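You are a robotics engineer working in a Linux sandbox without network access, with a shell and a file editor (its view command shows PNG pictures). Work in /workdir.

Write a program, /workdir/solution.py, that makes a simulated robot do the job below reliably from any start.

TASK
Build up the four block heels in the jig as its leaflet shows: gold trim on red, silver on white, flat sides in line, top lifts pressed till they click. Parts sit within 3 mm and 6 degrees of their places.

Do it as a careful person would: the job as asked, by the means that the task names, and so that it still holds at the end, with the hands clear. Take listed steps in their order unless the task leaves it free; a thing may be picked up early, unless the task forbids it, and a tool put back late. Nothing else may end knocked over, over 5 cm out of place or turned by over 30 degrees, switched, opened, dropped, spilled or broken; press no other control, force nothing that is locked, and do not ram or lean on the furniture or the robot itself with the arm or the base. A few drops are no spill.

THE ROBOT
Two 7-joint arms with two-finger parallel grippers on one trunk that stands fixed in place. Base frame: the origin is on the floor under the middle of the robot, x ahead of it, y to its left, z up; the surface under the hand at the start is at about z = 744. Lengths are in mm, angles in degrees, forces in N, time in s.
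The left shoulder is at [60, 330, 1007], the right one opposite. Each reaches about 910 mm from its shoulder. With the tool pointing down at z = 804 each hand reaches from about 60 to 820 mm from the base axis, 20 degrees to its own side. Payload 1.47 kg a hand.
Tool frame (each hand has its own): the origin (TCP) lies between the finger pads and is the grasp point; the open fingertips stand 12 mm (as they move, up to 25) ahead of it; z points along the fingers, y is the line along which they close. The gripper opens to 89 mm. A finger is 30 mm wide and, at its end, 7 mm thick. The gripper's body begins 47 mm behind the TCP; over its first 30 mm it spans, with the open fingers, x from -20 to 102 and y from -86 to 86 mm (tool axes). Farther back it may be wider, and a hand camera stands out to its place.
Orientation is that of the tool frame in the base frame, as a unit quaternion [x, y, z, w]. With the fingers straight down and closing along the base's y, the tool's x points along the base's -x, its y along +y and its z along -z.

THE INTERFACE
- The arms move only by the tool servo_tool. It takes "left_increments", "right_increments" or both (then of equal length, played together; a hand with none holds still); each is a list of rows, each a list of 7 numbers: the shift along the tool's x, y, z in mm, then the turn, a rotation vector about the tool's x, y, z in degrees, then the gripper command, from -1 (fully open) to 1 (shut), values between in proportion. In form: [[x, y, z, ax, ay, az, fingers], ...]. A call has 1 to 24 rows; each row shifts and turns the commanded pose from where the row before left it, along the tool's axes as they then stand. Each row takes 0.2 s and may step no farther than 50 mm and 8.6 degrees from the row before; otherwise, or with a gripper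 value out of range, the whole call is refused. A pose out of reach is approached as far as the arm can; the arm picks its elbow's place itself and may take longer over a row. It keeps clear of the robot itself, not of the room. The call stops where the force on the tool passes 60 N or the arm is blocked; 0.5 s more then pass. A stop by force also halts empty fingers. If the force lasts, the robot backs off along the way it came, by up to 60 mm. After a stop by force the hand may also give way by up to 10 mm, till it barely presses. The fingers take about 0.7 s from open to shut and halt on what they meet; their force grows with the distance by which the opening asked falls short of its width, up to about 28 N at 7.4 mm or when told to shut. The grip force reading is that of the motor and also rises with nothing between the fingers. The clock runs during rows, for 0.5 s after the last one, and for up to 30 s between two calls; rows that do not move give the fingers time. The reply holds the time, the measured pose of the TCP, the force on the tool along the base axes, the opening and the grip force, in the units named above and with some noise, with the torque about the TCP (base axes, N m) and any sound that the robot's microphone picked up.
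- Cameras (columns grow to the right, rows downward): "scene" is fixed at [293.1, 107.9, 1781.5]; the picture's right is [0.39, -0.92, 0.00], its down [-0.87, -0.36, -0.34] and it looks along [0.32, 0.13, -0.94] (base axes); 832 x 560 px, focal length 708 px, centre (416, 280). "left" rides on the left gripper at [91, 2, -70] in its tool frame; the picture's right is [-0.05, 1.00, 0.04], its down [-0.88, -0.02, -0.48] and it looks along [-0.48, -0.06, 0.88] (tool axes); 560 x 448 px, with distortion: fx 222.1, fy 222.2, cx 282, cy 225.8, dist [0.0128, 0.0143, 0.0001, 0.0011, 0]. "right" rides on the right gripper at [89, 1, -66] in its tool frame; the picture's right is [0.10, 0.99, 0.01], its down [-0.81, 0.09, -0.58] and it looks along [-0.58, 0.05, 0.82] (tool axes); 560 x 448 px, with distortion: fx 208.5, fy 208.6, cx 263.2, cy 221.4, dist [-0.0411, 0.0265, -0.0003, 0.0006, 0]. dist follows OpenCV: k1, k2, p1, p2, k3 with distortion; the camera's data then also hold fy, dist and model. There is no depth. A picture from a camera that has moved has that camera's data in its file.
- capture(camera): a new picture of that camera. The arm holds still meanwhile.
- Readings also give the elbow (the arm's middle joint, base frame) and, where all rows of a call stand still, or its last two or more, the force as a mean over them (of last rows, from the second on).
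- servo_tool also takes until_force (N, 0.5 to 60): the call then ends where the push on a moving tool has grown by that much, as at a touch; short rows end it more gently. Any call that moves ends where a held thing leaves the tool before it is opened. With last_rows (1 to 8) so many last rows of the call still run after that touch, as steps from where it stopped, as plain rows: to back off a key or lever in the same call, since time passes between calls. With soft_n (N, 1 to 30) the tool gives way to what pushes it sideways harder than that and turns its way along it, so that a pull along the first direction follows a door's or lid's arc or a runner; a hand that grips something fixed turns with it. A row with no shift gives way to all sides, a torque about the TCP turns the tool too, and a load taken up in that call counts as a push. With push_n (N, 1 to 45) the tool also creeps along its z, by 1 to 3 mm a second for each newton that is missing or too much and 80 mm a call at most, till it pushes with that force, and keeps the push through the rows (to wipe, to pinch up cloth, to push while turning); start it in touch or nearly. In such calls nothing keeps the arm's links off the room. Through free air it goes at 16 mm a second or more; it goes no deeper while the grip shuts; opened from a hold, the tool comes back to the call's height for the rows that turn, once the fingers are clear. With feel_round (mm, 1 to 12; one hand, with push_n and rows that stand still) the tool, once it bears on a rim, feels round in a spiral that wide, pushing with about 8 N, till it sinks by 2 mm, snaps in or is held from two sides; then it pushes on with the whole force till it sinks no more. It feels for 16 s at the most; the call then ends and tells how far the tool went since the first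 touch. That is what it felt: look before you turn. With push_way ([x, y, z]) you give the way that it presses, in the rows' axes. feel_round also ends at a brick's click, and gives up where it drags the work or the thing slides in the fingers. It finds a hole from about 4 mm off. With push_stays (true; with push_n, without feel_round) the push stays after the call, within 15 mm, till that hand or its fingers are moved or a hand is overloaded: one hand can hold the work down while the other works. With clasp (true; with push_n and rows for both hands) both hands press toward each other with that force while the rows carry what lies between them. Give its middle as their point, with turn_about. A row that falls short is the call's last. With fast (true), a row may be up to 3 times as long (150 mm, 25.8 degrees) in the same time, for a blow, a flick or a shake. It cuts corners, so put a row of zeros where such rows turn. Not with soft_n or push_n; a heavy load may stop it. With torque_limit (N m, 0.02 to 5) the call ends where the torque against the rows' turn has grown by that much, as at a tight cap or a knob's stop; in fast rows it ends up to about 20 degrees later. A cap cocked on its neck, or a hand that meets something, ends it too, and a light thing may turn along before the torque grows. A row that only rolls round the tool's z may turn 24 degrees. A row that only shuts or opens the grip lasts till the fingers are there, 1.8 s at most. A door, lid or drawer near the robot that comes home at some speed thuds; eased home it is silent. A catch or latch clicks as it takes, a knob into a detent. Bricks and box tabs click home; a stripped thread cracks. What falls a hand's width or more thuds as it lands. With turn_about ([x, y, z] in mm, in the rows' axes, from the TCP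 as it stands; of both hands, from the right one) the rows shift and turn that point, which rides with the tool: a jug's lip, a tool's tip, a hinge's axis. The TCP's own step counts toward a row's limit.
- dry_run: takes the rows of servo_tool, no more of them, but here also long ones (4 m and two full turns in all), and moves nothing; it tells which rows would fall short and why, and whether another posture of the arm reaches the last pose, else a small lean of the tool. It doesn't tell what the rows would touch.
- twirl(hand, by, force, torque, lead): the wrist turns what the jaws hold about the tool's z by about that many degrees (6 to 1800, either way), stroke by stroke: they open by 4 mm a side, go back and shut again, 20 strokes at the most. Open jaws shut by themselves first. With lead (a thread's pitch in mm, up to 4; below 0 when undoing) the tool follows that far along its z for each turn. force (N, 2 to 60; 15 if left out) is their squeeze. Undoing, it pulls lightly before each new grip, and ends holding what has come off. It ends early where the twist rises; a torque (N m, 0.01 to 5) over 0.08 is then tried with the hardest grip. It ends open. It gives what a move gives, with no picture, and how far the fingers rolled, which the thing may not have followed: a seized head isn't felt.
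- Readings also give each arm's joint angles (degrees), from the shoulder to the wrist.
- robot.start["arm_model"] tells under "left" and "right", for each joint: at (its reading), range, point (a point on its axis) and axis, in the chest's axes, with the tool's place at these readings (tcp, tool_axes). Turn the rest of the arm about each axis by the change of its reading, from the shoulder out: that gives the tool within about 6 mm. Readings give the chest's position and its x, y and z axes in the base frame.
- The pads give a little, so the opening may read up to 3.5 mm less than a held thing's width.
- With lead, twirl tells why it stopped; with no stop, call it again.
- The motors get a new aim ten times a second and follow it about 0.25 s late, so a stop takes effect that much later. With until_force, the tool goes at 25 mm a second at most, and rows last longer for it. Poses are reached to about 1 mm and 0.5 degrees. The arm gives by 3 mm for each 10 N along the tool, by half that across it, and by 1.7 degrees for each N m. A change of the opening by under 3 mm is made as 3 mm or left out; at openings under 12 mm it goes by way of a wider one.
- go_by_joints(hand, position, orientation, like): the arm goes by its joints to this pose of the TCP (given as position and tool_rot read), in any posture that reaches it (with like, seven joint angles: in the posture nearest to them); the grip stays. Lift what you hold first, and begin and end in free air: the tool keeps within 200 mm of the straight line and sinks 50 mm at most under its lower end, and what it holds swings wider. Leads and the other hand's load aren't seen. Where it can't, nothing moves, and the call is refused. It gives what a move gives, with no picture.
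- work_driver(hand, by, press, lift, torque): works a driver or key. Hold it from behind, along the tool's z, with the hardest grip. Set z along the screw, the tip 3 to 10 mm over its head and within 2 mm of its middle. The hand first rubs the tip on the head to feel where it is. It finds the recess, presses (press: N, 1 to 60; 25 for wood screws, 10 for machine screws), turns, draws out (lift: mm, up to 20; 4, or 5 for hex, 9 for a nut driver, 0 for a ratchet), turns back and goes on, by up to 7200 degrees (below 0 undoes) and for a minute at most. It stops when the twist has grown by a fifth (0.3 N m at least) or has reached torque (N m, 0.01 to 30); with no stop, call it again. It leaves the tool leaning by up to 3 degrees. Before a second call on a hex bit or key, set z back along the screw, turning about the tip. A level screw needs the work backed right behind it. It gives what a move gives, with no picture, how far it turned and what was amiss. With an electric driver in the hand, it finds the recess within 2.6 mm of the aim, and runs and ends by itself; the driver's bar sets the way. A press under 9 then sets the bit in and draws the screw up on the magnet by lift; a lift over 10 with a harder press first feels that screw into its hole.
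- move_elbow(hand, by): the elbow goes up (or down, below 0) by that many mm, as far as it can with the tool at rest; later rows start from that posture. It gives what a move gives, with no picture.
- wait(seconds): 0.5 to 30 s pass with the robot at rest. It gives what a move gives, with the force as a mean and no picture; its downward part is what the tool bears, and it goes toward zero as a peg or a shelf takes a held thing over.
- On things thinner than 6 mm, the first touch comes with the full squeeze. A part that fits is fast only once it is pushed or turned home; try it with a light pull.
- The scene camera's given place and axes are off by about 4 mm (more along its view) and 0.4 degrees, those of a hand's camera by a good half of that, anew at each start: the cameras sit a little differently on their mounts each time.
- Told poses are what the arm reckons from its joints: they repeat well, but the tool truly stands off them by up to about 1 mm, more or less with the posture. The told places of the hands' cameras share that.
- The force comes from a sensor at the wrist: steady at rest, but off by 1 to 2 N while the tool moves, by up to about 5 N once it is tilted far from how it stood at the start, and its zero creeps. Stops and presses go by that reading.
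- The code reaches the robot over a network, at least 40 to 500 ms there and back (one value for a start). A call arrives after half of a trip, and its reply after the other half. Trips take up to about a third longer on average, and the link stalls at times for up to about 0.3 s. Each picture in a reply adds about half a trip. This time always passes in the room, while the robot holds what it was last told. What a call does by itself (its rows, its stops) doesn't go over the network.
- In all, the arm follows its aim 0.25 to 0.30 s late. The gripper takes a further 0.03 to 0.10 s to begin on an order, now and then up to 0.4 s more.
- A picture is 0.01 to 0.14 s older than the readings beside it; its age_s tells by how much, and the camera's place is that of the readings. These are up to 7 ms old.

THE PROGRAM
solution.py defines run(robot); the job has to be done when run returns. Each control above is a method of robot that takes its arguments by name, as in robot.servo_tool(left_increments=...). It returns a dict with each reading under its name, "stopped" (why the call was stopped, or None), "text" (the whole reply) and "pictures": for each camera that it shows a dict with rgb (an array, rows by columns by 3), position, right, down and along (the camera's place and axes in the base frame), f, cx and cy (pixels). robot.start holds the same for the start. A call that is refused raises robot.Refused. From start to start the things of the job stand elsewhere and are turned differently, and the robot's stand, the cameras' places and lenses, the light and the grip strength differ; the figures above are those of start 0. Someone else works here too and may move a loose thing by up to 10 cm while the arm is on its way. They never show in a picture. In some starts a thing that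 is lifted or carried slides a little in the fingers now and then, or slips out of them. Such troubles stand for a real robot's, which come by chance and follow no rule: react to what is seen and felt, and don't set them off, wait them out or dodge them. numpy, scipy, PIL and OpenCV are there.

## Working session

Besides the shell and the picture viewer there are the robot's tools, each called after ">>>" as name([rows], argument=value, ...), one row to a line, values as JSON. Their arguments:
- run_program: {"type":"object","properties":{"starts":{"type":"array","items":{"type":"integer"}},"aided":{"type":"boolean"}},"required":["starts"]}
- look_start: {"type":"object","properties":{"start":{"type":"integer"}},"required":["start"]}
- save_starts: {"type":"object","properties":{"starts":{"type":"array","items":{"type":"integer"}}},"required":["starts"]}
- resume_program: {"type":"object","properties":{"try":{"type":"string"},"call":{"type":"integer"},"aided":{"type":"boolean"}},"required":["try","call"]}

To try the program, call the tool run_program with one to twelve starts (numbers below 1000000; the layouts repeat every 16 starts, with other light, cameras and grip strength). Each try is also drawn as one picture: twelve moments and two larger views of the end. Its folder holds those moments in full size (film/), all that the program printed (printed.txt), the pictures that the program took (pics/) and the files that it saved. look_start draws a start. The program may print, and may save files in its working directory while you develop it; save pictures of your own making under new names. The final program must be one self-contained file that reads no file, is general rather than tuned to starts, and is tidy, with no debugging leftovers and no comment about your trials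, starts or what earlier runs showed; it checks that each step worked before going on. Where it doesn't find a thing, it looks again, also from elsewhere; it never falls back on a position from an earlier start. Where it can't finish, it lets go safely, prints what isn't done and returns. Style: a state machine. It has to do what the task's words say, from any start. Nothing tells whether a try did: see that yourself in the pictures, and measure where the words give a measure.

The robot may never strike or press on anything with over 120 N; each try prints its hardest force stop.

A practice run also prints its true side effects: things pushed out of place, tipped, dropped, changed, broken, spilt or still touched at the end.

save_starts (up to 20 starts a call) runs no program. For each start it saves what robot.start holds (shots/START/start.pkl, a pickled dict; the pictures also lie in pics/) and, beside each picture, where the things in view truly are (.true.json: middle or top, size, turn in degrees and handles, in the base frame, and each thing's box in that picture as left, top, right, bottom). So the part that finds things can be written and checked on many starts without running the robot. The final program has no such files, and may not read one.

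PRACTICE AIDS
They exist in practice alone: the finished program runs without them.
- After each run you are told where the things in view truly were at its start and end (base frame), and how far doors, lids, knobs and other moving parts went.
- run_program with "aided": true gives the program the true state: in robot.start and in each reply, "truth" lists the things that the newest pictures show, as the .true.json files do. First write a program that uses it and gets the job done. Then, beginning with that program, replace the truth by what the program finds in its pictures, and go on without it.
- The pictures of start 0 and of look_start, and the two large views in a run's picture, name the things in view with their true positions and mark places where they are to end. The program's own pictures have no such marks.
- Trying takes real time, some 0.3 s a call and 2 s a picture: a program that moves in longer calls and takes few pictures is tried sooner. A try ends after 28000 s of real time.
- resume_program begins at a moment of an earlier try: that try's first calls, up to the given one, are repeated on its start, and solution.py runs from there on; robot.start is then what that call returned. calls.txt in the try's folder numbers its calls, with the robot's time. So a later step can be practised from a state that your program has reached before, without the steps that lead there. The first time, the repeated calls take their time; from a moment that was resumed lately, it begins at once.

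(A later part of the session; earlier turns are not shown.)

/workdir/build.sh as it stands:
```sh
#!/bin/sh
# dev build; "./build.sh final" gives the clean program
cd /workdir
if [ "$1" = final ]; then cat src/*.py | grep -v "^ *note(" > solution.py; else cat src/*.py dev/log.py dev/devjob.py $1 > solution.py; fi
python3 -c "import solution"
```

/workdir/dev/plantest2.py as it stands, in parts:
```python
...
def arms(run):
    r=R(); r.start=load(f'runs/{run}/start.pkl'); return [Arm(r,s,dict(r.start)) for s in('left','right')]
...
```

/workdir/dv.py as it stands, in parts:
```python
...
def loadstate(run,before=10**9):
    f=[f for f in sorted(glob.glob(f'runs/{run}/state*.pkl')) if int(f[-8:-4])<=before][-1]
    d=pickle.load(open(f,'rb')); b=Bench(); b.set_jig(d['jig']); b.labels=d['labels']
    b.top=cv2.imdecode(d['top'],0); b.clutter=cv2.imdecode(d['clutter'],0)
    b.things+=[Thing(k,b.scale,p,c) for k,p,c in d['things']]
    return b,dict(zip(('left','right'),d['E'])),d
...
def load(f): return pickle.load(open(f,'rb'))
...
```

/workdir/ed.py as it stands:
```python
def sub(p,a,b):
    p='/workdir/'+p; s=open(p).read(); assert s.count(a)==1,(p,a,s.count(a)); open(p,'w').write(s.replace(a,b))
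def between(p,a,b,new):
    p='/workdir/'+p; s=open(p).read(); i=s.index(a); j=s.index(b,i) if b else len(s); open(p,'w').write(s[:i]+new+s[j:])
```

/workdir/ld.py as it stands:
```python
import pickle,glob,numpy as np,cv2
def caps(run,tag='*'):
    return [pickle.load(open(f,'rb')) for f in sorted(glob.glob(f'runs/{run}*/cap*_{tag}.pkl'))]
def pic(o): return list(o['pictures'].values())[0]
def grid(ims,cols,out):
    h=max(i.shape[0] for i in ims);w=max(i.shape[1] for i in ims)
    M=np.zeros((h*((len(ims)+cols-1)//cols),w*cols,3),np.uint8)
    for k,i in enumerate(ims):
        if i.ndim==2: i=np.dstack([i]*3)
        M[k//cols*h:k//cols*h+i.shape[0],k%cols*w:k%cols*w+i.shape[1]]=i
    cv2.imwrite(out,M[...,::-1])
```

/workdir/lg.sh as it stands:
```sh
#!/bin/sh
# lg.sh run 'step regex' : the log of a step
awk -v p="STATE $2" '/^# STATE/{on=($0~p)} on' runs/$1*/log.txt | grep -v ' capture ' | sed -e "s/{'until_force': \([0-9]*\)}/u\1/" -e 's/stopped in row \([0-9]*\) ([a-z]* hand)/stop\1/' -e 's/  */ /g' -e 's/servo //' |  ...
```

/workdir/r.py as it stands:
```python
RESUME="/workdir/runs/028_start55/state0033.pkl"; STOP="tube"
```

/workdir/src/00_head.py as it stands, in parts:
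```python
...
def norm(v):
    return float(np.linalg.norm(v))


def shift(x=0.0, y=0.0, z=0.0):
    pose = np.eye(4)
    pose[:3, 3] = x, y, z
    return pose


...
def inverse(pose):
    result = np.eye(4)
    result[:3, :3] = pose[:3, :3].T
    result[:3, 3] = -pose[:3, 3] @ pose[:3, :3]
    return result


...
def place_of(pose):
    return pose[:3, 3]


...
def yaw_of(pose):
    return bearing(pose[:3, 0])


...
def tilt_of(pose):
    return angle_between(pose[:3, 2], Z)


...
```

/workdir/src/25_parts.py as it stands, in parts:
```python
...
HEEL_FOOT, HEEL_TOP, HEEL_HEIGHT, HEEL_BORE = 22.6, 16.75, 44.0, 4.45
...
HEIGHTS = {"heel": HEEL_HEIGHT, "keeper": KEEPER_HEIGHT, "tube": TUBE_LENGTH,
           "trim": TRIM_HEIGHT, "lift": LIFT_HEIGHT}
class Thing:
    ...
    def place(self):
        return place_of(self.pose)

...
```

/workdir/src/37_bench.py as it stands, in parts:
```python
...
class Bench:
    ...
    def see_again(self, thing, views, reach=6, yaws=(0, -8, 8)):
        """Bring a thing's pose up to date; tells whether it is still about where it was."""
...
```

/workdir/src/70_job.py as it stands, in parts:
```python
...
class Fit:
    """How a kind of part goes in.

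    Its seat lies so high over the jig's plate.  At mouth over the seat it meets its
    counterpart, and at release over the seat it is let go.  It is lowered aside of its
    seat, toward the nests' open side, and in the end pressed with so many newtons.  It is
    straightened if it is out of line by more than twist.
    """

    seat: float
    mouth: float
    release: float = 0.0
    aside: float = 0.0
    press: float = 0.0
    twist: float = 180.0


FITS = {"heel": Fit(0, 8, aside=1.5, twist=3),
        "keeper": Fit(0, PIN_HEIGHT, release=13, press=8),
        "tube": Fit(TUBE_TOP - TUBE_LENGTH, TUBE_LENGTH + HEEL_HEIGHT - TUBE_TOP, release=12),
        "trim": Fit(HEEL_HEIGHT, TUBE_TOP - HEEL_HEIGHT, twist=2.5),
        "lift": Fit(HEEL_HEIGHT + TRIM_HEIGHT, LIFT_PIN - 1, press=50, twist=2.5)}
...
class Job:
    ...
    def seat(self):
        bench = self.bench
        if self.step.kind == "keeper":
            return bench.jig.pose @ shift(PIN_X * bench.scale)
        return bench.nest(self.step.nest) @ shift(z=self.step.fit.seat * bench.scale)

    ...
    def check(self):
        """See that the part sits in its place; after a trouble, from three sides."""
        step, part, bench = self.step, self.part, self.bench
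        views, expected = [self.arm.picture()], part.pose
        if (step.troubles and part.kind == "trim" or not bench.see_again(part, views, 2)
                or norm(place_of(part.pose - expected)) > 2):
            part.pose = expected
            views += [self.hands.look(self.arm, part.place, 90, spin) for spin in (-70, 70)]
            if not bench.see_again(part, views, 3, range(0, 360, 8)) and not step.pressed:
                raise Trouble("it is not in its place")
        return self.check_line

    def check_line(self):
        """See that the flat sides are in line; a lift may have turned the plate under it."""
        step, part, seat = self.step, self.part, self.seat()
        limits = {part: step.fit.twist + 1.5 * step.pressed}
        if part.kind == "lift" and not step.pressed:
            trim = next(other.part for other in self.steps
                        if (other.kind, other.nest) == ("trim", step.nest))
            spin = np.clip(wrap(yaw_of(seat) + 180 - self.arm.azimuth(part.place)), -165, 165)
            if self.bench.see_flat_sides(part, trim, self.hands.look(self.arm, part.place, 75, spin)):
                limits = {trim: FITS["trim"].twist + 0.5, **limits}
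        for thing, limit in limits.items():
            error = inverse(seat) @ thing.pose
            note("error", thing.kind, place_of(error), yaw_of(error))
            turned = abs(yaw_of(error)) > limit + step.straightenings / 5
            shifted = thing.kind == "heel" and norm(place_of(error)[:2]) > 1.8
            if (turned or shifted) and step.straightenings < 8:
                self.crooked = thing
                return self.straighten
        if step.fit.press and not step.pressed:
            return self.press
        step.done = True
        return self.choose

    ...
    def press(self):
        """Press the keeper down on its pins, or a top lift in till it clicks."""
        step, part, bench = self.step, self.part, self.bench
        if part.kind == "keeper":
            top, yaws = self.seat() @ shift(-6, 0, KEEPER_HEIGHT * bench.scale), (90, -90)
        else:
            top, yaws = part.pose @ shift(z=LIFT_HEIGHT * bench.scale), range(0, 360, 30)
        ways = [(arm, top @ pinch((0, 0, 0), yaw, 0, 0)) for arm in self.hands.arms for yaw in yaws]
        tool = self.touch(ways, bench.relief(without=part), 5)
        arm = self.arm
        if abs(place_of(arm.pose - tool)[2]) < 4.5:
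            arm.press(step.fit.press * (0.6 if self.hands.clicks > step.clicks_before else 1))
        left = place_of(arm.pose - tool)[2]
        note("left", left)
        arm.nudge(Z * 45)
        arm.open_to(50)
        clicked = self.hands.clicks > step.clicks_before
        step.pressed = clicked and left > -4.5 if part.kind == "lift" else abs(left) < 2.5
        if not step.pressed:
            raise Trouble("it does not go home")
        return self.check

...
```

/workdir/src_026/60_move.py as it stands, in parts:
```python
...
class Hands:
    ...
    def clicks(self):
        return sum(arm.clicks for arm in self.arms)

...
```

>>> resume_program(try="027_start55", call=390, aided=true)

```text
start 55: the program ran to its end; ended at 1111 s after 70 calls; force stops 0; side effects: none; picture: runs/032_start55/film.png
truly, at the start (base frame, mm): keeper bar middle [694.0, -36.0, 740.0], turned -80.0 degrees; red block heel middle [406.0, -197.0, 757.0], turned 150.0 degrees; steel heel tube middle [782.0, 219.0, 757.0], turned -127.0 degrees; gold trim plate middle [451.0, 95.0, 737.0], turned -153.0 degrees; red block heel middle [746.0, 323.0, 757.0], turned -129.0 degrees; steel heel tube middle [779.0, 186.0, 757.0], turned -25.0 degrees; gold trim plate middle [691.0, -295.0, 737.0], turned 82.0 degrees; white block heel middle [470.0, -59.0, 757.0], turned -72.0 degrees; steel heel tube middle [776.0, 153.0, 757.0], turned 21.0 degrees; silver trim plate middle [480.0, -329.0, 737.0], turned -7.0 degrees; white block heel middle [446.0, 265.0, 757.0], turned 130.0 degrees; steel heel tube middle [773.0, 119.0, 757.0], turned 3.0 degrees; silver trim plate middle [653.0, 277.0, 737.0], turned 68.0 degrees; top lift middle [565.0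, -234.0, 742.0], turned -46.0 degrees; top lift middle [459.0, 35.0, 742.0], turned 179.0 degrees; top lift middle [682.0, -243.0, 742.0], turned -83.0 degrees
truly, at the end (base frame, mm): keeper bar middle [567.0, -20.0, 753.0], turned -87.0 degrees; red block heel middle [600.0, 20.0, 769.0], turned -87.0 degrees; steel heel tube middle [782.0, 219.0, 757.0], turned -127.0 degrees; gold trim plate middle [451.0, 95.0, 737.0], turned -153.0 degrees; red block heel middle [595.0, 94.0, 769.0], turned -87.0 degrees; steel heel tube middle [779.0, 186.0, 757.0], turned -25.0 degrees; gold trim plate middle [691.0, -295.0, 737.0], turned 82.0 degrees; white block heel middle [608.0, -131.0, 769.0], turned -87.0 degrees; steel heel tube middle [776.0, 153.0, 757.0], turned 21.0 degrees; silver trim plate middle [480.0, -329.0, 737.0], turned -7.0 degrees; white block heel middle [604.0, -55.0, 769.0], turned -88.0 degrees; steel heel tube middle [773.0, 119.0, 757.0], turned 3.0 degrees; silver trim plate middle [653.0, 277.0, 737.0], turned 68.0 degrees; top lift middle [565.0, -234.0, 742.0], turned -46.0 degrees; top lift middle [459.0, 35.0, 742.0], turned 179.0 degrees; top lift middle [682.0, -243.0, 742.0], turned -83.0 degrees
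Not done: tube 1, tube 2, tube 3, tube 4, trim 1, trim 2, trim 3, trim 4, lift 1, lift 2, lift 3, lift 4
```

```bash
cd /workdir; rm -rf src_032; cp -r src src_032; echo 'DROP=("tube","trim","lift"); STOP="none"; SEED=0' > r.py; ./build.sh "r.py dev/drop.py"; df -h /workdir | tail -1
```

```text
/dev/vda        252G  9.4G   72G  12% /
```

>>> run_program(starts=[56,57,58,59], aided=true)

```text
start 56: the program ran to its end; ended at 2667 s after 1100 calls; force stops 0; side effects: none; picture: runs/033_start56/film.png
truly, at the start (base frame, mm): keeper bar middle [686.0, 99.0, 738.0], turned -85.0 degrees; red block heel middle [476.0, -267.0, 755.0], turned -164.0 degrees; steel heel tube middle [747.0, 319.0, 755.0], turned -77.0 degrees; gold trim plate middle [805.0, 348.0, 735.0], turned 82.0 degrees; red block heel middle [463.0, 207.0, 755.0], turned 166.0 degrees; steel heel tube middle [754.0, 286.0, 755.0], turned -46.0 degrees; gold trim plate middle [614.0, -173.0, 735.0], turned -158.0 degrees; white block heel middle [488.0, -111.0, 755.0], turned -25.0 degrees; steel heel tube middle [762.0, 253.0, 755.0], turned 23.0 degrees; silver trim plate middle [724.0, -185.0, 735.0], turned -154.0 degrees; white block heel middle [373.0, 315.0, 755.0], turned -29.0 degrees; steel heel tube middle [770.0, 220.0, 755.0], turned 120.0 degrees; silver trim plate middle [704.0, 458.0, 735.0], turned 41.0 degrees; top lift middle [457.0, 86.0, 740.0], turned -17.0 degrees; top lift middle [787.0, 72.0, 748.0], turned 138.0 degrees; top lift middle [774.0, -247.0, 740.0], turned -61.0 degrees
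truly, at the end (base frame, mm): keeper bar middle [577.0, 98.0, 751.0], turned -83.0 degrees; red block heel middle [607.0, 140.0, 768.0], turned -82.0 degrees; steel heel tube middle [600.0, 216.0, 781.0], turned 32.0 degrees; gold trim plate middle [601.0, 217.0, 796.0], turned 97.0 degrees; red block heel middle [599.0, 216.0, 768.0], turned -83.0 degrees; gold trim plate middle [608.0, 140.0, 796.0], turned 95.0 degrees; white block heel middle [626.0, -12.0, 768.0], turned -83.0 degrees; steel heel tube middle [617.0, 64.0, 781.0], turned 126.0 degrees; silver trim plate middle [627.0, -11.0, 796.0], turned -87.0 degrees; white block heel middle [616.0, 63.0, 768.0], turned -82.0 degrees; steel heel tube middle [627.0, -12.0, 781.0], turned 50.0 degrees; silver trim plate middle [617.0, 63.0, 796.0], turned -83.0 degrees; top lift middle [435.0, 150.0, 749.0], turned -158.0 degrees; top lift middle [758.0, 63.0, 740.0], turned -137.0 degrees; top lift middle [616.0, 63.0, 798.0], turned -82.0 degrees; top lift middle [608.0, 140.0, 798.0], turned -83.0 degrees
heel 1: the part is not where it was
tube 1: let fall
tube 1: it is not in its place
tube 2: let fall
tube 3: let fall
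tube 4: let fall
tube 4: it is not in its place
trim 1: let fall
trim 1: it is not in its place
trim 2: let fall
trim 3: let fall
trim 4: the part is not where it was
trim 4: the part is not in sight
trim 4: let fall
lift 1: let fall
lift 1: it is not in its place
lift 1: the part is not where it was
lift 1: the part is not where it was
GAVE UP lift 1
lift 2: let fall
lift 3: let fall
lift 3: the right arm was stopped on its way: stopped (right hand): the held thing left the tool; the commanded pose is now the measured one
lift 4: no hand can get at the part
lift 4: no hand can get at the part
lift 4: no hand can get at the part
lift 4: no hand can get at the part
GAVE UP lift 4
All four heels are built up.

start 57: the program ran to its end; ended at 2620 s after 1117 calls; force stops 0; side effects: none; picture: runs/033_start57/film.png
truly, at the start (base frame, mm): keeper bar middle [649.0, 28.0, 752.0], turned -86.0 degrees; red block heel middle [499.0, 219.0, 768.0], turned 6.0 degrees; steel heel tube middle [744.0, 181.0, 768.0], turned -84.0 degrees; gold trim plate middle [475.0, 63.0, 750.0], turned 137.0 degrees; red block heel middle [557.0, 246.0, 768.0], turned 171.0 degrees; steel heel tube middle [749.0, 151.0, 768.0], turned -105.0 degrees; gold trim plate middle [606.0, -209.0, 750.0], turned 164.0 degrees; white block heel middle [399.0, -65.0, 768.0], turned 20.0 degrees; steel heel tube middle [755.0, 121.0, 768.0], turned 140.0 degrees; silver trim plate middle [661.0, 307.0, 750.0], turned -160.0 degrees; white block heel middle [437.0, 9.0, 768.0], turned -132.0 degrees; steel heel tube middle [761.0, 90.0, 768.0], turned -180.0 degrees; silver trim plate middle [519.0, -333.0, 750.0], turned -23.0 degrees; top lift middle [582.0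, 191.0, 754.0], turned -168.0 degrees; top lift middle [751.0, -316.0, 754.0], turned -73.0 degrees; top lift middle [467.0, -218.0, 754.0], turned 44.0 degrees
truly, at the end (base frame, mm): keeper bar middle [538.0, -1.0, 764.0], turned -89.0 degrees; red block heel middle [571.0, 34.0, 779.0], turned -90.0 degrees; gold trim plate middle [571.0, 105.0, 805.0], turned -89.0 degrees; red block heel middle [570.0, 104.0, 779.0], turned -89.0 degrees; steel heel tube middle [565.0, 69.0, 761.0], turned -87.0 degrees; gold trim plate middle [572.0, 35.0, 805.0], turned 91.0 degrees; white block heel middle [570.0, -104.0, 779.0], turned -89.0 degrees; steel heel tube middle [571.0, -35.0, 791.0], turned -82.0 degrees; silver trim plate middle [591.0, -6.0, 774.0], turned 146.0 degrees; white block heel middle [571.0, -35.0, 779.0], turned -89.0 degrees; steel heel tube middle [570.0, -105.0, 791.0], turned 69.0 degrees; silver trim plate middle [571.0, -105.0, 805.0], turned -89.0 degrees; top lift middle [570.0, 104.0, 807.0], turned -90.0 degrees; top lift middle [571.0, -35.0, 807.0], turned -90.0 degrees; top lift middle [571.0, 34.0, 807.0], turned -89.0 degrees; top lift middle [503.0, -279.0, 756.0], turned -159.0 degrees
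tube 1: let fall
tube 2: let fall
tube 2: it is not in its place
tube 2: the part is not where it was
tube 2: the part is not where it was
GAVE UP tube 2
tube 3: let fall
tube 3: it is not in its place
tube 4: let fall
trim 1: let fall
trim 2: let fall
trim 2: it did not go in
trim 3: let fall
trim 4: let fall
lift 1: let fall
lift 2: let fall
lift 3: let fall
lift 3: it is not in its place
lift 4: no hand can get at the part
lift 4: no hand can get at the part
lift 4: no hand can get at the part
lift 4: let fall
GAVE UP lift 4
All four heels are built up.

start 58: the program ran to its end; ended at 3134 s after 1295 calls; force stops 0; side effects: none; picture: runs/033_start58/film.png
truly, at the start (base frame, mm): keeper bar middle [670.0, 86.0, 748.0], turned -95.0 degrees; red block heel middle [337.0, -21.0, 763.0], turned 173.0 degrees; steel heel tube middle [735.0, 240.0, 764.0], turned -30.0 degrees; gold trim plate middle [816.0, 345.0, 746.0], turned -74.0 degrees; red block heel middle [445.0, 112.0, 763.0], turned -81.0 degrees; steel heel tube middle [734.0, 209.0, 764.0], turned 76.0 degrees; gold trim plate middle [587.0, 396.0, 746.0], turned -159.0 degrees; white block heel middle [688.0, 329.0, 763.0], turned 98.0 degrees; steel heel tube middle [734.0, 179.0, 764.0], turned 103.0 degrees; silver trim plate middle [629.0, -321.0, 746.0], turned 89.0 degrees; white block heel middle [548.0, 339.0, 763.0], turned -166.0 degrees; steel heel tube middle [734.0, 148.0, 764.0], turned -130.0 degrees; silver trim plate middle [518.0, -262.0, 746.0], turned -47.0 degrees; top lift middle [673.0, -140.0, 750.0], turned -20.0 degrees; top lift middle [784.0, -206.0, 750.0], turned 98.0 degrees; top lift middle [576.0, -319.0, 750.0], turned 8.0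 degrees
truly, at the end (base frame, mm): keeper bar middle [554.0, 94.0, 759.0], turned -88.0 degrees; red block heel middle [585.0, 129.0, 775.0], turned -88.0 degrees; steel heel tube middle [624.0, 161.0, 757.0], turned -128.0 degrees; gold trim plate middle [585.0, 129.0, 800.0], turned 92.0 degrees; red block heel middle [582.0, 198.0, 775.0], turned -88.0 degrees; gold trim plate middle [582.0, 198.0, 800.0], turned -88.0 degrees; white block heel middle [589.0, -7.0, 775.0], turned -88.0 degrees; steel heel tube middle [583.0, 95.0, 757.0], turned -94.0 degrees; silver trim plate middle [590.0, -6.0, 800.0], turned 93.0 degrees; white block heel middle [587.0, 61.0, 775.0], turned -88.0 degrees; silver trim plate middle [586.0, 61.0, 800.0], turned -88.0 degrees; top lift middle [582.0, 198.0, 802.0], turned -87.0 degrees; top lift middle [586.0, 62.0, 813.0], turned 91.0 degrees; top lift middle [589.0, -7.0, 802.0], turned -89.0 degrees; top lift middle [585.0, 129.0, 802.0], turned -86.0 degrees; spare glue bottle middle [370.0, 476.0, 828.0], turned -146.0 degrees
tube 1: let fall
tube 2: let fall
tube 3: let fall
tube 3: it is not in its place
tube 3: the fingers did not get the part
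tube 4: no hand can get at the part
tube 4: no hand can get at the part
tube 4: the fingers did not get the part
tube 4: no hand can get at the part
GAVE UP tube 4
trim 1: let fall
trim 2: let fall
trim 2: it is not in its place
trim 3: let fall
trim 4: let fall
trim 4: the part is not in sight
lift 1: let fall
lift 1: the part is not where it was
lift 2: let fall
lift 2: the left arm was stopped on its way: stopped (left hand): the held thing left the tool; the commanded pose is now the measured one
lift 3: let fall
lift 3: it is not in its place
lift 3: it does not go home
lift 3: the part is not where it was
GAVE UP lift 3
lift 4: let fall
lift 4: the right arm was stopped on its way: stopped (right hand): the held thing left the tool; the commanded pose is now the measured one
All four heels are built up.

start 59: the program ran to its end; ended at 1986 s after 1018 calls; force stops 0; side effects: none; picture: runs/033_start59/film.png
truly, at the start (base frame, mm): keeper bar middle [653.0, 373.0, 753.0], turned -89.0 degrees; red block heel middle [725.0, 687.0, 768.0], turned -127.0 degrees; steel heel tube middle [736.0, 535.0, 769.0], turned -173.0 degrees; gold trim plate middle [365.0, 669.0, 750.0], turned -150.0 degrees; red block heel middle [346.0, 481.0, 768.0], turned -132.0 degrees; steel heel tube middle [729.0, 504.0, 769.0], turned 2.0 degrees; gold trim plate middle [606.0, 155.0, 750.0], turned -116.0 degrees; white block heel middle [440.0, 399.0, 768.0], turned -96.0 degrees; steel heel tube middle [722.0, 474.0, 769.0], turned -135.0 degrees; silver trim plate middle [760.0, -5.0, 750.0], turned 180.0 degrees; white block heel middle [576.0, 102.0, 768.0], turned 69.0 degrees; steel heel tube middle [715.0, 443.0, 769.0], turned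 -132.0 degrees; silver trim plate middle [484.0, 608.0, 750.0], turned -95.0 degrees; top lift middle [542.0, 716.0, 755.0], turned -111.0 degrees; top lift middle [675.0, 154.0, 755.0], turned -121.0 degrees; top lift middle [435.0, 197.0, 755.0], turned 4.0 degrees
truly, at the end (base frame, mm): keeper bar middle [533.0, 362.0, 764.0], turned 95.0 degrees; red block heel middle [557.0, 469.0, 780.0], turned -85.0 degrees; gold trim plate middle [558.0, 469.0, 806.0], turned 95.0 degrees; red block heel middle [563.0, 400.0, 780.0], turned -85.0 degrees; steel heel tube middle [564.0, 400.0, 792.0], turned -25.0 degrees; gold trim plate middle [565.0, 401.0, 806.0], turned 95.0 degrees; white block heel middle [568.0, 328.0, 780.0], turned -86.0 degrees; steel heel tube middle [661.0, 362.0, 750.0], turned 12.0 degrees; silver trim plate middle [578.0, 217.0, 767.0], turned -87.0 degrees; white block heel middle [574.0, 259.0, 780.0], turned -85.0 degrees; silver trim plate middle [571.0, 327.0, 806.0], turned 94.0 degrees; top lift middle [557.0, 469.0, 809.0], turned -84.0 degrees; top lift middle [575.0, 259.0, 809.0], turned -85.0 degrees; top lift middle [569.0, 328.0, 809.0], turned -87.0 degrees; top lift middle [324.0, 344.0, 756.0], turned -83.0 degrees
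tube 1: let fall
tube 2: let fall
tube 2: it is not in its place
tube 3: let fall
tube 3: it is not in its place
tube 3: it did not go in
tube 3: it did not go in
tube 3: it did not go in
GAVE UP tube 3
tube 4: let fall
tube 4: it is not in its place
trim 1: let fall
trim 1: it is not in its place
trim 2: let fall
trim 3: let fall
trim 4: let fall
lift 1: let fall
lift 1: it is not in its place
lift 2: let fall
lift 2: the right arm finds no way
lift 2: the right arm finds no way
lift 2: the right arm finds no way
GAVE UP lift 2
lift 3: let fall
lift 3: it is not in its place
lift 4: let fall
lift 4: it is not in its place
All four heels are built up.
```

```bash
cd /workdir
python3 - <<'E'
import json,glob,collections
c=collections.Counter()
for f in glob.glob('/workdir/shots/*/pics/*scene*.true.json'):
    d=json.load(open(f)); 
    for t in (d if isinstance(d,list) else d['things']):
        if any(k in t['name'] for k in ('trim','heel','lift','keeper')): c[t['name'].split()[-1],round(t.get('tilt',0)/10)*10]+=1
print(sorted(c.items()))
E
for a in '57 trim_3' '59 trim_4' '58 tube_1' '58 tube_2' '58 tube_3'; do set -- $a; echo "=== $a"; ./lg.sh 033_start$1 "$(echo $2|tr _ ' ')" 170 | sed -n '/dropped/,$p' | grep '^#' | grep -v 'STATE' | head -26; done
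```

```text
[(('bar', 0), 56), (('heel', 0), 224), (('lift', 0), 14), (('lift', 40), 154), (('plate', 0), 224), (('tube', 0), 224)]
=== 57 trim_3
# ! dropped 1.0
# TROUBLE trim 3 carry_over let fall
# seen trim share 0.66 moved [-0.83 0.34 -0. ] turned [-0. -0. 1.1] true-est [ 19.6 28.8 -31.7] yaw -125.6 tilt 90/0.0
# error trim [-0.82 0.35 -0. ] 1.0768779830823025
# cost 1.2
# PLAN trim 4 right [ 518.85 -332.82 746.67] t0>0 g2 lean 0 0 yaw 0 final
=== 59 trim_4
# ! dropped 1.0
# TROUBLE trim 4 carry_over let fall
# seen trim share 0.56 moved [-0.16 0.69 0. ] turned [-0. 0. 0.7] true-est [ 5.9 -42.3 -39.1] yaw 14.6 tilt 17/0.0
# error trim [-0.1 0.7 0. ] 0.6544096703095604
# cost 4.6
# PLAN lift 1 left [541.31 715.99 755.4 ] t37>0 g2 lean 1 37 yaw 0 final
=== 58 tube_1
# ! dropped 1.0
# TROUBLE tube 1 carry_over let fall
# seen tube share 0.00 moved [0. 0. 0.] turned [0. 0. 0.] true-est [ 6.9 2.7 27.5] yaw 0.0 tilt 0/0.1
# seen tube share 1.00 moved [0. 0. 0.] turned [0. 0. 0.] true-est [ 6.7 -0.8 27.5] yaw 0.0 tilt 0/0.1
# error tube [ 0.36 3.54 -0. ] -30.00000000000003
# cost 1.1
# PLAN tube 2 left [734.5 209.18 745.2 ] t0>0 g2 lean 0 0 yaw 0 final
=== 58 tube_2
# ! dropped 0.4
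# TROUBLE tube 2 carry_over let fall
# ! lost at [656. 168. 741.] [([589.0, 201.0, 813.0], -71.0, 0), ([686.0, 209.0, 745.0], 44.0, 90), ([734.0, 179.0, 764.0], 103.0, 0), ([734.0, 148.0, 764.0], -130.0, 0)]
# seen tube share 0.00 moved [0. 0. 0.] turned [0. 0. 0.] true-est [ -0.5 -30.2 1.8] yaw 0.0 tilt 0/0.0
# seen tube share 0.00 moved [0. 0. 0.] turned [0. 0. 0.] true-est [-48.6 -30.6 -17.2] yaw 0.0 tilt 90/0.0
# cost 20.1
# cost 21.8
# PLAN tube 2 left [696.42 196.16 744.52] t90>90 g1 lean 0 0 yaw 0 RELAY [679.56 183.63 744.42]
# seen tube share 0.71 moved [-0.09 -0.22 -0. ] turned [-0. -0. -1.6] true-est [1.5 0.8 0.5] yaw 0.0 tilt 90/90.0
# seen tube share 0.61 moved [-0.42 0.19 -0. ] turned [-0. -0. -0.7] true-est [1.7 0.5 0.5] yaw 0.0 tilt 90/90.0
# held tube share 0.72 moved [ 0.24 -0.21 -0. ] turned [-0. 1.8 -0. ] true-est [ 0.2 -0.6 0.9] yaw 0.0 tilt 90/91.8
# ! lost at [680. 184. 741.] [([589.0, 201.0, 813.0], -71.0, 0), ([674.0, 199.0, 745.0], 16.0, 90), ([734.0, 179.0, 764.0], 103.0, 0), ([734.0, 148.0, 764.0], -130.0, 0)]
# seen tube share 0.00 moved [0. 0. 0.] turned [0. 0. 0.] true-est [ -0.5 -30.2 1.8] yaw 0.0 tilt 0/0.0
# seen tube share 0.00 moved [0. 0. 0.] turned [0. 0. 0.] true-est [ -0.6 -60.6 1.8] yaw 0.0 tilt 0/0.0
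# cost 10.5
# cost 20.3
# PLAN tube 2 left [679.66 183.74 744.05] t85>0 g2 lean 55 30 yaw 179 final
# seen tube share 0.67 moved [-1.4 -1.64 -0. ] turned [-0. -0. 2.6] true-est [ 0.4 0.6 -0.4] yaw 0.0 tilt 90/85.4
# seen tube share 0.41 moved [ 0.38 -0.32 -0. ] turned [-0. -0. 0.9] true-est [ 0.3 1. -0.4] yaw 0.0 tilt 90/85.4
# held tube share 0.67 moved [-0.2 -1.49 -0.28] turned [-0. 1.2 -0. ] true-est [-1.1 0.1 0. ] yaw 0.0 tilt 90/86.5
# held tube share 0.72 moved [ 0.26 1.61 -0.03] turned [ 0. -3.1 -0. ] true-est [0.5 0.7 1. ] yaw 0.0 tilt 3/3.1
# spot [0.86 0.22]
# left 17.432965014519255
# seen tube share 1.00 moved [0. 0. 0.] turned [0. 0. 0.] true-est [ 0.6 -0.7 0.6] yaw 0.0 tilt 0/0.1
# error tube [ 0.2 -0.13 0. ] 90.0
# cost 1.2
=== 58 tube_3
# ! dropped 1.0
# TROUBLE tube 3 carry_over let fall
# seen tube share 0.00 moved [0. 0. 0.] turned [0. 0. 0.] true-est [ 6.8 6.6 27.7] yaw 0.0 tilt 0/0.1
# seen tube share 0.00 moved [0. 0. 0.] turned [0. 0. 0.] true-est [ 6.8 6.6 27.7] yaw 0.0 tilt 0/0.1
# TROUBLE tube 3 check it is not in its place
# ! lost at [586. 61. 741.] [([585.0, 129.0, 786.0], -76.0, 0), ([593.0, 68.0, 813.0], 87.0, 0)]
# seen tube share 0.00 moved [0. 0. 0.] turned [0. 0. 0.] true-est [ -0.4 -30.7 1.8] yaw 0.0 tilt 0/0.0
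# seen tube share 0.00 moved [0. 0. 0.] turned [0. 0. 0.] true-est [ -0.5 -61.2 1.8] yaw 0.0 tilt 0/0.0
# seen tube share 0.00 moved [0. 0. 0.] turned [0. 0. 0.] true-est [ -0.6 -91.6 1.8] yaw 0.0 tilt 0/0.0
# cost 25.7
# cost 25.4
# PLAN tube 3 left [536.02 139.12 758.65] t91>91 g0 lean 0 0 yaw 90 RELAY [488.04 94.97 745.06]
# seen tube share 0.59 moved [-1.8 1.36 0. ] turned [ 0. -0. -0.1] true-est [ 35.3 -21.5 7.7] yaw 0.0 tilt 108/91.1
# seen tube share 0.74 moved [ 1.44 -0.41 -0. ] turned [-0. 0. -2.4] true-est [ 34.6 -21.1 7.7] yaw 0.0 tilt 108/91.1
# TROUBLE tube 3 grip the fingers did not get the part
# ! lost at [536. 140. 741.] [([589.0, 201.0, 813.0], -71.0, 0), ([585.0, 129.0, 786.0], -76.0, 0), ([570.0, 102.0, 766.0], -52.0, 108)]
# seen tube share 0.00 moved [0. 0. 0.] turned [0. 0. 0.] true-est [ -0.4 -30.7 1.8] yaw 0.0 tilt 0/0.0
# seen tube share 0.00 moved [0. 0. 0.] turned [0. 0. 0.] true-est [ -0.5 -61.2 1.8] yaw 0.0 tilt 0/0.0
# seen tube share 0.00 moved [0. 0. 0.] turned [0. 0. 0.] true-est [ -0.6 -91.6 1.8] yaw 0.0 tilt 0/0.0
# cost inf
# cost inf
# cost 1.0
# PLAN tube 3 left [734.38 148.25 745.19] t0>0 g2 lean 0 0 yaw -60 final
# seen tube share 1.00 moved [0. 0. 0.] turned [0. 0. 0.] true-est [-0.2 -0.3 1.8] yaw 0.0 tilt 0/0.0
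# seen tube share 1.00 moved [0. 0. 0.] turned [0. 0. 0.] true-est [ 0.3 -0.6 1.8] yaw 0.0 tilt 0/0.0
# held tube share 0.44 moved [-0.06 0.25 -0. ] turned [ 0. -0. 0.] true-est [1.1 0.1 1.7] yaw 0.0 tilt 0/0.0
```

```bash
cd /workdir && python3 - <<'E'
from ed import *
p='src/70_job.py'
sub(p,'''    seat, toward the nests' open side, and in the end pressed with so many newtons.  It is
    straightened if it is out of line by more than twist.
''','''    seat, toward the nests' open side, and in the end pressed with so many newtons, at a spot
    so far from its middle.  It is straightened if it is out of line by more than twist.
''')
sub(p,'''    press: float = 0.0
''','''    press: float = 0.0
    spot: float = 0.0
''')
sub(p,'release=13, press=8),','release=13, press=8, spot=-6),')
sub(p,'TUBE_TOP - HEEL_HEIGHT, twist=2.5),','TUBE_TOP - HEEL_HEIGHT, spot=14.5, twist=2.5),')
sub(p,'''        """See that the part sits in its place; after a trouble, from three sides."""''','''        """See that the part sits in its place; in doubt, from three sides."""''')
sub(p,'''        if (step.troubles and part.kind == "trim" or not bench.see_again(part, views, 2)
                or norm(place_of(part.pose - expected)) > 2):''','''        if not bench.see_again(part, views, 2) or norm(place_of(part.pose - expected)) > 2:''')
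sub(p,'''        if step.fit.press and not step.pressed:''','''        if (step.fit.press or step.troubles) and not step.pressed:''')
between(p,'''        """Press the keeper down on its pins''','''        ways = [(arm, top @''','''        """Feel that the part is down in its seat; press the keeper home, and a lift till it clicks."""
        step, part, bench = self.step, self.part, self.bench
        top = part.pose @ shift(step.fit.spot, 0, HEIGHTS[part.kind] * bench.scale)
        if part.kind == "keeper":
            top = self.seat() @ inverse(part.pose) @ top
        yaws = (90, -90) if step.fit.spot else range(0, 360, 30)
''')
sub(p,'''        if abs(place_of(arm.pose - tool)[2]) < 4.5:
            arm.press''','''        if step.fit.press and abs(place_of(arm.pose - tool)[2]) < 4.5:
            arm.press''')
E
for a in '56 lift_1' '56 lift_4' '57 lift_4' '59 lift_2'; do set -- $a; echo "=== $a"; ./lg.sh 033_start$1 "$(echo $2|tr _ ' ')" 170 | grep '^#\|efus' | grep -v 'STATE' | head -32; done
```

```text
=== 56 lift_1
# seen lift share 0.96 moved [-0.12 0.44 0.01] turned [ 0.5 0.1 -0.2] true-est [ 0. -0.2 0.9] yaw -0.0 tilt 36/38.1
# seen lift share 0.92 moved [ 0.03 -0.11 0.02] turned [ 0.3 0.1 -0.6] true-est [-0. -0.1 0.9] yaw 0.7 tilt 36/38.3
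# held lift share 0.84 moved [-0.14 0.32 -0.12] turned [ 0.2 0.4 -0.3] true-est [ 0.3 -0.1 1.2] yaw 1.4 tilt 36/38.7
# ! dropped 0.9
# TROUBLE lift 1 carry_over let fall
# seen lift share 0.51 moved [ 2.83 0.8 -0. ] turned [-0. -0. 1.2] true-est [-167.1 -65.9 -49.1] yaw -76.0 tilt 90/0.0
# seen lift share 0.30 moved [ 2.15 0.9 -0. ] turned [ 0. -0. 0.4] true-est [-166.4 -66. -49.1] yaw -75.1 tilt 90/0.0
# TROUBLE lift 1 check it is not in its place
# ! lost at [599. 215. 730.] []
# cost 3.0
# PLAN lift 1 left [669.86 675.01 749.53] t4>0 g2 lean 8 8 yaw 0 final
# seen lift share 0.41 moved [ 3.6 0.35 -0. ] turned [ 0. -0. 0.5] true-est [-238.3 -525.2 1.4] yaw -88.0 tilt 90/3.6
# TROUBLE lift 1 approach the part is not where it was
# ! lost at [670. 675. 730.] []
# cost 3.0
# PLAN lift 1 left [669.3 675.35 749.65] t1>0 g2 lean 7 8 yaw 0 final
# seen lift share 0.56 moved [ 3.56 0.28 -0. ] turned [-0. -0. 0.2] true-est [-237.7 -525.5 1.3] yaw -87.7 tilt 90/1.1
# seen lift share 0.46 moved [ 0.76 0.92 -0. ] turned [-0. 0. 0.9] true-est [-238.5 -526.5 1.3] yaw -88.5 tilt 90/1.1
# TROUBLE lift 1 approach the part is not where it was
# ! lost at [673. 676. 730.] []
# cost 6.6
# PLAN lift 2 left [787.1 71.99 748.92] t1>0 g2 lean 26 25 yaw -90 final
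=== 56 lift_4
# ! lost at [757. 63. 730.] [([758.0, 63.0, 740.0], -137.0, 36)]
# cost inf
# TROUBLE lift 4 choose no hand can get at the part
# ! lost at [758. 63. 730.] [([758.0, 63.0, 740.0], -137.0, 36)]
# cost inf
# TROUBLE lift 4 choose no hand can get at the part
# ! lost at [758. 63. 730.] [([758.0, 63.0, 740.0], -137.0, 36)]
# cost inf
# TROUBLE lift 4 choose no hand can get at the part
# ! lost at [758. 63. 730.] [([758.0, 63.0, 740.0], -137.0, 36)]
=== 57 lift_4
# ! lost at [593. -3. 746.] [([570.0, 104.0, 807.0], -90.0, 0), ([571.0, -35.0, 807.0], -90.0, 0), ([571.0, 34.0, 807.0], -89.0, 0)]
# cost inf
# TROUBLE lift 4 choose no hand can get at the part
# ! lost at [589. -10. 746.] [([570.0, 104.0, 807.0], -90.0, 0), ([571.0, -35.0, 807.0], -90.0, 0), ([571.0, 34.0, 807.0], -89.0, 0)]
# cost inf
# TROUBLE lift 4 choose no hand can get at the part
# ! lost at [593. -3. 746.] [([570.0, 104.0, 807.0], -90.0, 0), ([571.0, -35.0, 807.0], -90.0, 0), ([571.0, 34.0, 807.0], -89.0, 0)]
# cost 25.0
# PLAN lift 4 right [701.49 -19.86 762.18] t90>90 g0 lean 15 15 yaw -35 RELAY [ 616.18 -250.93 762.28]
# seen lift share 0.98 moved [-0.9 -0.1 0. ] turned [ 0. -0. 0.6] true-est [-131.2 -14.3 44.8] yaw -69.9 tilt 0/90.3
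# seen lift share 0.82 moved [ 0.06 -0.05 -0. ] turned [ 0. 0. -1.4] true-est [-131.2 -14.2 44.8] yaw -68.4 tilt 0/90.3
# held lift share 0.38 moved [0.36 0.39 0.1 ] turned [-0.3 3.1 1. ] true-est [-131.5 -13.7 44.2] yaw -67.5 tilt 0/93.3
# ! lost at [ 616. -251. 746.] []
# cost 10.2
# PLAN lift 4 right [ 616.44 -251.93 762.53] t90>37 g1 lean 0 54 yaw -87 RELAY [ 618.34 -223.04 756.07]
# seen lift share 0.90 moved [ 0.63 -0.3 0. ] turned [ 0. -0. -0.7] true-est [-47.7 218. 44.5] yaw -69.6 tilt 0/90.4
# seen lift share 0.79 moved [ 0.36 -0.05 0. ] turned [ 0. -0. -0.7] true-est [-48. 218.1 44.5] yaw -68.8 tilt 0/90.4
# held lift share 0.50 moved [-0.1 -0.34 -0. ] turned [ 0.1 0.2 -2.4] true-est [-48.3 218.3 44. ] yaw -71.2 tilt 0/90.2
# ! lost at [ 618. -223. 746.] []
# cost 3.7
# PLAN lift 4 right [ 618.2 -223.33 755.56] t35>0 g2 lean 19 16 yaw -90 final
# seen lift share 0.84 moved [0.22 0.05 0. ] turned [-0.1 0.3 -0.2] true-est [-47.5 189.3 52.9] yaw -10.3 tilt 0/35.2
# seen lift share 0.82 moved [-0.2 0.23 0. ] turned [ 0.1 -0. -0.2] true-est [-47.3 189.1 52.9] yaw -10.1 tilt 0/35.1
# held lift share 0.68 moved [-0.14 0.05 -0.05] turned [-0.2 1.6 0.5] true-est [-46.8 189. 52.3] yaw -9.5 tilt 0/36.7
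# ! dropped 0.9
# TROUBLE lift 4 carry_over let fall
# ! lost at [569. -96. 746.] [([571.0, -35.0, 807.0], -90.0, 0)]
=== 59 lift_2
# seen lift share 1.00 moved [ 0.03 -0.87 0.01] turned [0.2 0.1 1.3] true-est [ -5.7 -139.9 1.2] yaw -2.3 tilt 36/39.0
# seen lift share 0.95 moved [-0.16 0.07 0.01] turned [ 0.2 -0. 0.1] true-est [ -5.5 -140. 1.2] yaw -2.5 tilt 36/39.2
# held lift share 0.89 moved [0. 0.16 0. ] turned [ 0.2 -0.3 -0.3] true-est [ -4.8 -139.8 1.4] yaw -2.9 tilt 36/38.8
# ! dropped 0.4
# TROUBLE lift 2 carry_over let fall
# ! lost at [507. 362. 745.] [([557.0, 469.0, 809.0], -84.0, 0)]
# cost 13.1
# PLAN lift 2 right [324.96 344.59 754.05] t179>87 g1 lean 62 31 yaw 179 RELAY [376.37 320. 762.14]
# ! REFUSED go_by_joints it found no way there; nothing moved [309. 343. 832.] [ 84. 55. 0. 73. -74. 64. 121.] from [ 46. 36. -1. 85. -55. 69. 92.]
# ! REFUSED go_by_joints it found no way there; nothing moved [309. 343. 832.] [ 84. 55. 0. 73. -74. 64. 121.] from [ 63. 46. 2. 78. -66. 68. 107.]
# TROUBLE lift 2 approach the right arm finds no way
# ! lost at [325. 345. 745.] []
# cost 13.1
# PLAN lift 2 right [324.01 344.44 754.26] t180>87 g1 lean 62 31 yaw -179 RELAY [376.37 320. 762.14]
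# ! REFUSED go_by_joints it found no way there; nothing moved [308. 343. 832.] [ 84. 55. 0. 73. -74. 64. 121.] from [ 46. 35. -1. 85. -55. 68. 91.]
# ! REFUSED go_by_joints it found no way there; nothing moved [308. 343. 832.] [ 84. 55. 0. 73. -74. 64. 121.] from [ 63. 45. 2. 79. -66. 67. 106.]
# TROUBLE lift 2 approach the right arm finds no way
# ! lost at [324. 344. 745.] []
# cost 13.1
# PLAN lift 2 right [324.04 344.43 754.17] t180>87 g1 lean 62 31 yaw -180 RELAY [376.37 320. 762.14]
# ! REFUSED go_by_joints it found no way there; nothing moved [308. 342. 832.] [ 84. 54. 0. 74. -74. 63. 122.] from [ 45. 35. -1. 86. -56. 68. 91.]
# ! REFUSED go_by_joints it found no way there; nothing moved [308. 342. 832.] [ 84. 54. 0. 74. -74. 63. 122.] from [ 64. 45. -0. 80. -65. 66. 106.]
# TROUBLE lift 2 approach the right arm finds no way
# ! lost at [324. 344. 745.] []
# cost 2.6
# PLAN lift 3 left [435.16 196.6 755.32] t37>0 g2 lean 37 0 yaw 0 final
```

```bash
cd /workdir && grep -h "REFUSED" runs/02[4-9]*/log.txt runs/03*/log.txt | sed 's/.*moved//' | cut -c1-110 | head -30; cat > dev/t.py <<'E'
from dv import *
import re
mx=[]
for run in sorted(glob.glob('runs/02[5-7]_*')+glob.glob('runs/033*')):
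    best=(-999,)
    for f in glob.glob(run+'/cap*.pkl')[::2]:
        l=load(f)['last']
        for s,sg in(('left',-1),('right',1)):
            best=max(best,(sg*l[s+'_joint angles'][0],s,np.round(l[s+'_position']).tolist()))
    mx.append((best,run[5:]))
for m in sorted(mx)[-8:]: print(m)
E
python3 -m dev.t; ls runs/033_start56/lost* | tail -3
```

```text
 [642. 197. 875.] [13. 30. -0. 92. -0. 59.  8.] from [ 10.  12.   1. 140. -84. -20.  53.]
 [663. 209. 871.] [ 12.  21.   0. 116. -42.  19.  31.] from [ 10.  12.   1. 140. -84. -20.  53.]
 [424.  17. 848.] [ 52.  35.  -0.  91. -23.  87. -30.] from [  13.   39.    3.   96.   37.   96. -149.]
 [442.  48. 908.] [ 51.  18.  -0. 108. -33.  77. -31.] from [  -2.   32.    2.   99.   68.   71. -126.]
 [685.   7. 925.] [ 27.  52.   0.  47.   2.  78. -23.] from [  23.   55.    0.   44.  -14.   72. -124.]
 [604. -71. 935.] [31. 50. -0. 50. 17. 84. 78.] from [ 28.  52.  -2.  47.   3.  78. -23.]
 [309. 343. 832.] [ 84.  55.   0.  73. -74.  64. 121.] from [ 46.  36.  -1.  85. -55.  69.  92.]
 [309. 343. 832.] [ 84.  55.   0.  73. -74.  64. 121.] from [ 63.  46.   2.  78. -66.  68. 107.]
 [308. 343. 832.] [ 84.  55.   0.  73. -74.  64. 121.] from [ 46.  35.  -1.  85. -55.  68.  91.]
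 [308. 343. 832.] [ 84.  55.   0.  73. -74.  64. 121.] from [ 63.  45.   2.  79. -66.  67. 106.]
 [308. 342. 832.] [ 84.  54.   0.  74. -74.  63. 122.] from [ 45.  35.  -1.  86. -56.  68.  91.]
 [308. 342. 832.] [ 84.  54.   0.  74. -74.  63. 122.] from [ 64.  45.  -0.  80. -65.  66. 106.]
((73.2, 'left', [151.0, 680.0, 1082.0]), '027_start51')
((73.3, 'left', [150.0, 680.0, 1082.0]), '025_start23')
((73.3, 'left', [150.0, 680.0, 1082.0]), '026_start42')
((73.3, 'left', [151.0, 680.0, 1082.0]), '025_start18')
((73.3, 'left', [151.0, 680.0, 1082.0]), '025_start47')
((73.3, 'left', [151.0, 680.0, 1082.0]), '026_start36')
((73.4, 'left', [149.0, 681.0, 1082.0]), '026_start22')
((73.4, 'left', [150.0, 681.0, 1082.0]), '026_start16')
runs/033_start56/lost1084.jpg
runs/033_start56/lost1091.jpg
runs/033_start56/lost1098.jpg
```

```bash
cd /workdir && sed -i "s/(('left',-1),('right',1))/(('left',1),('right',1))/" dev/t.py && python3 -m dev.t; cat > dev/t.py <<'E'
from dev.plantest2 import *
b,E,d=loadstate('033_start56',1084); A=arms('033_start56')
print([(t.kind,t.place.round(),round(tilt_of(t.pose)),round(yaw_of(t.pose))) for t in b.things if 'lift' in t.kind])
b0,_,_=loadstate('033_start56',60); print([(t.kind,t.place.round(),round(tilt_of(t.pose))) for t in b0.things if 'lift' in t.kind])
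im=cv2.imread('runs/033_start56/lost1084.jpg'); cv2.imwrite('v/a.png',np.hstack([cv2.resize(im[130:330,560*k+180:560*k+380],(400,400),interpolation=cv2.INTER_CUBIC) for k in range(3)]))
E
python3 -m dev.t
```

```text
((60.0, 'left', [463.0, -183.0, 830.0]), '025_start47')
((61.3, 'left', [432.0, 39.0, 799.0]), '027_start52')
((65.3, 'right', [457.0, 64.0, 827.0]), '033_start58')
((65.5, 'right', [473.0, 94.0, 832.0]), '027_start53')
((66.7, 'left', [462.0, -177.0, 827.0]), '027_start51')
((66.9, 'right', [427.0, 76.0, 769.0]), '027_start54')
((68.6, 'right', [302.0, 268.0, 759.0]), '026_start22')
((69.7, 'left', [382.0, -18.0, 830.0]), '027_start55')
[('lift rack', array([787.,  40., 731.]), 0, -1), ('lift', array([609., 140., 800.]), 0, 7), ('lift', array([635., 495., 741.]), 39, 5), ('lift', array([618.,  64., 800.]), 0, 9), ('lift', array([758.,  63., 740.]), 35, -48)]
[('lift rack', array([787.,  40., 731.]), 0), ('lift', array([522.,  18., 741.]), 39), ('lift', array([457.,  85., 741.]), 38), ('lift', array([787.,  72., 749.]), 1), ('lift', array([ 773., -247.,  741.]), 37)]
```

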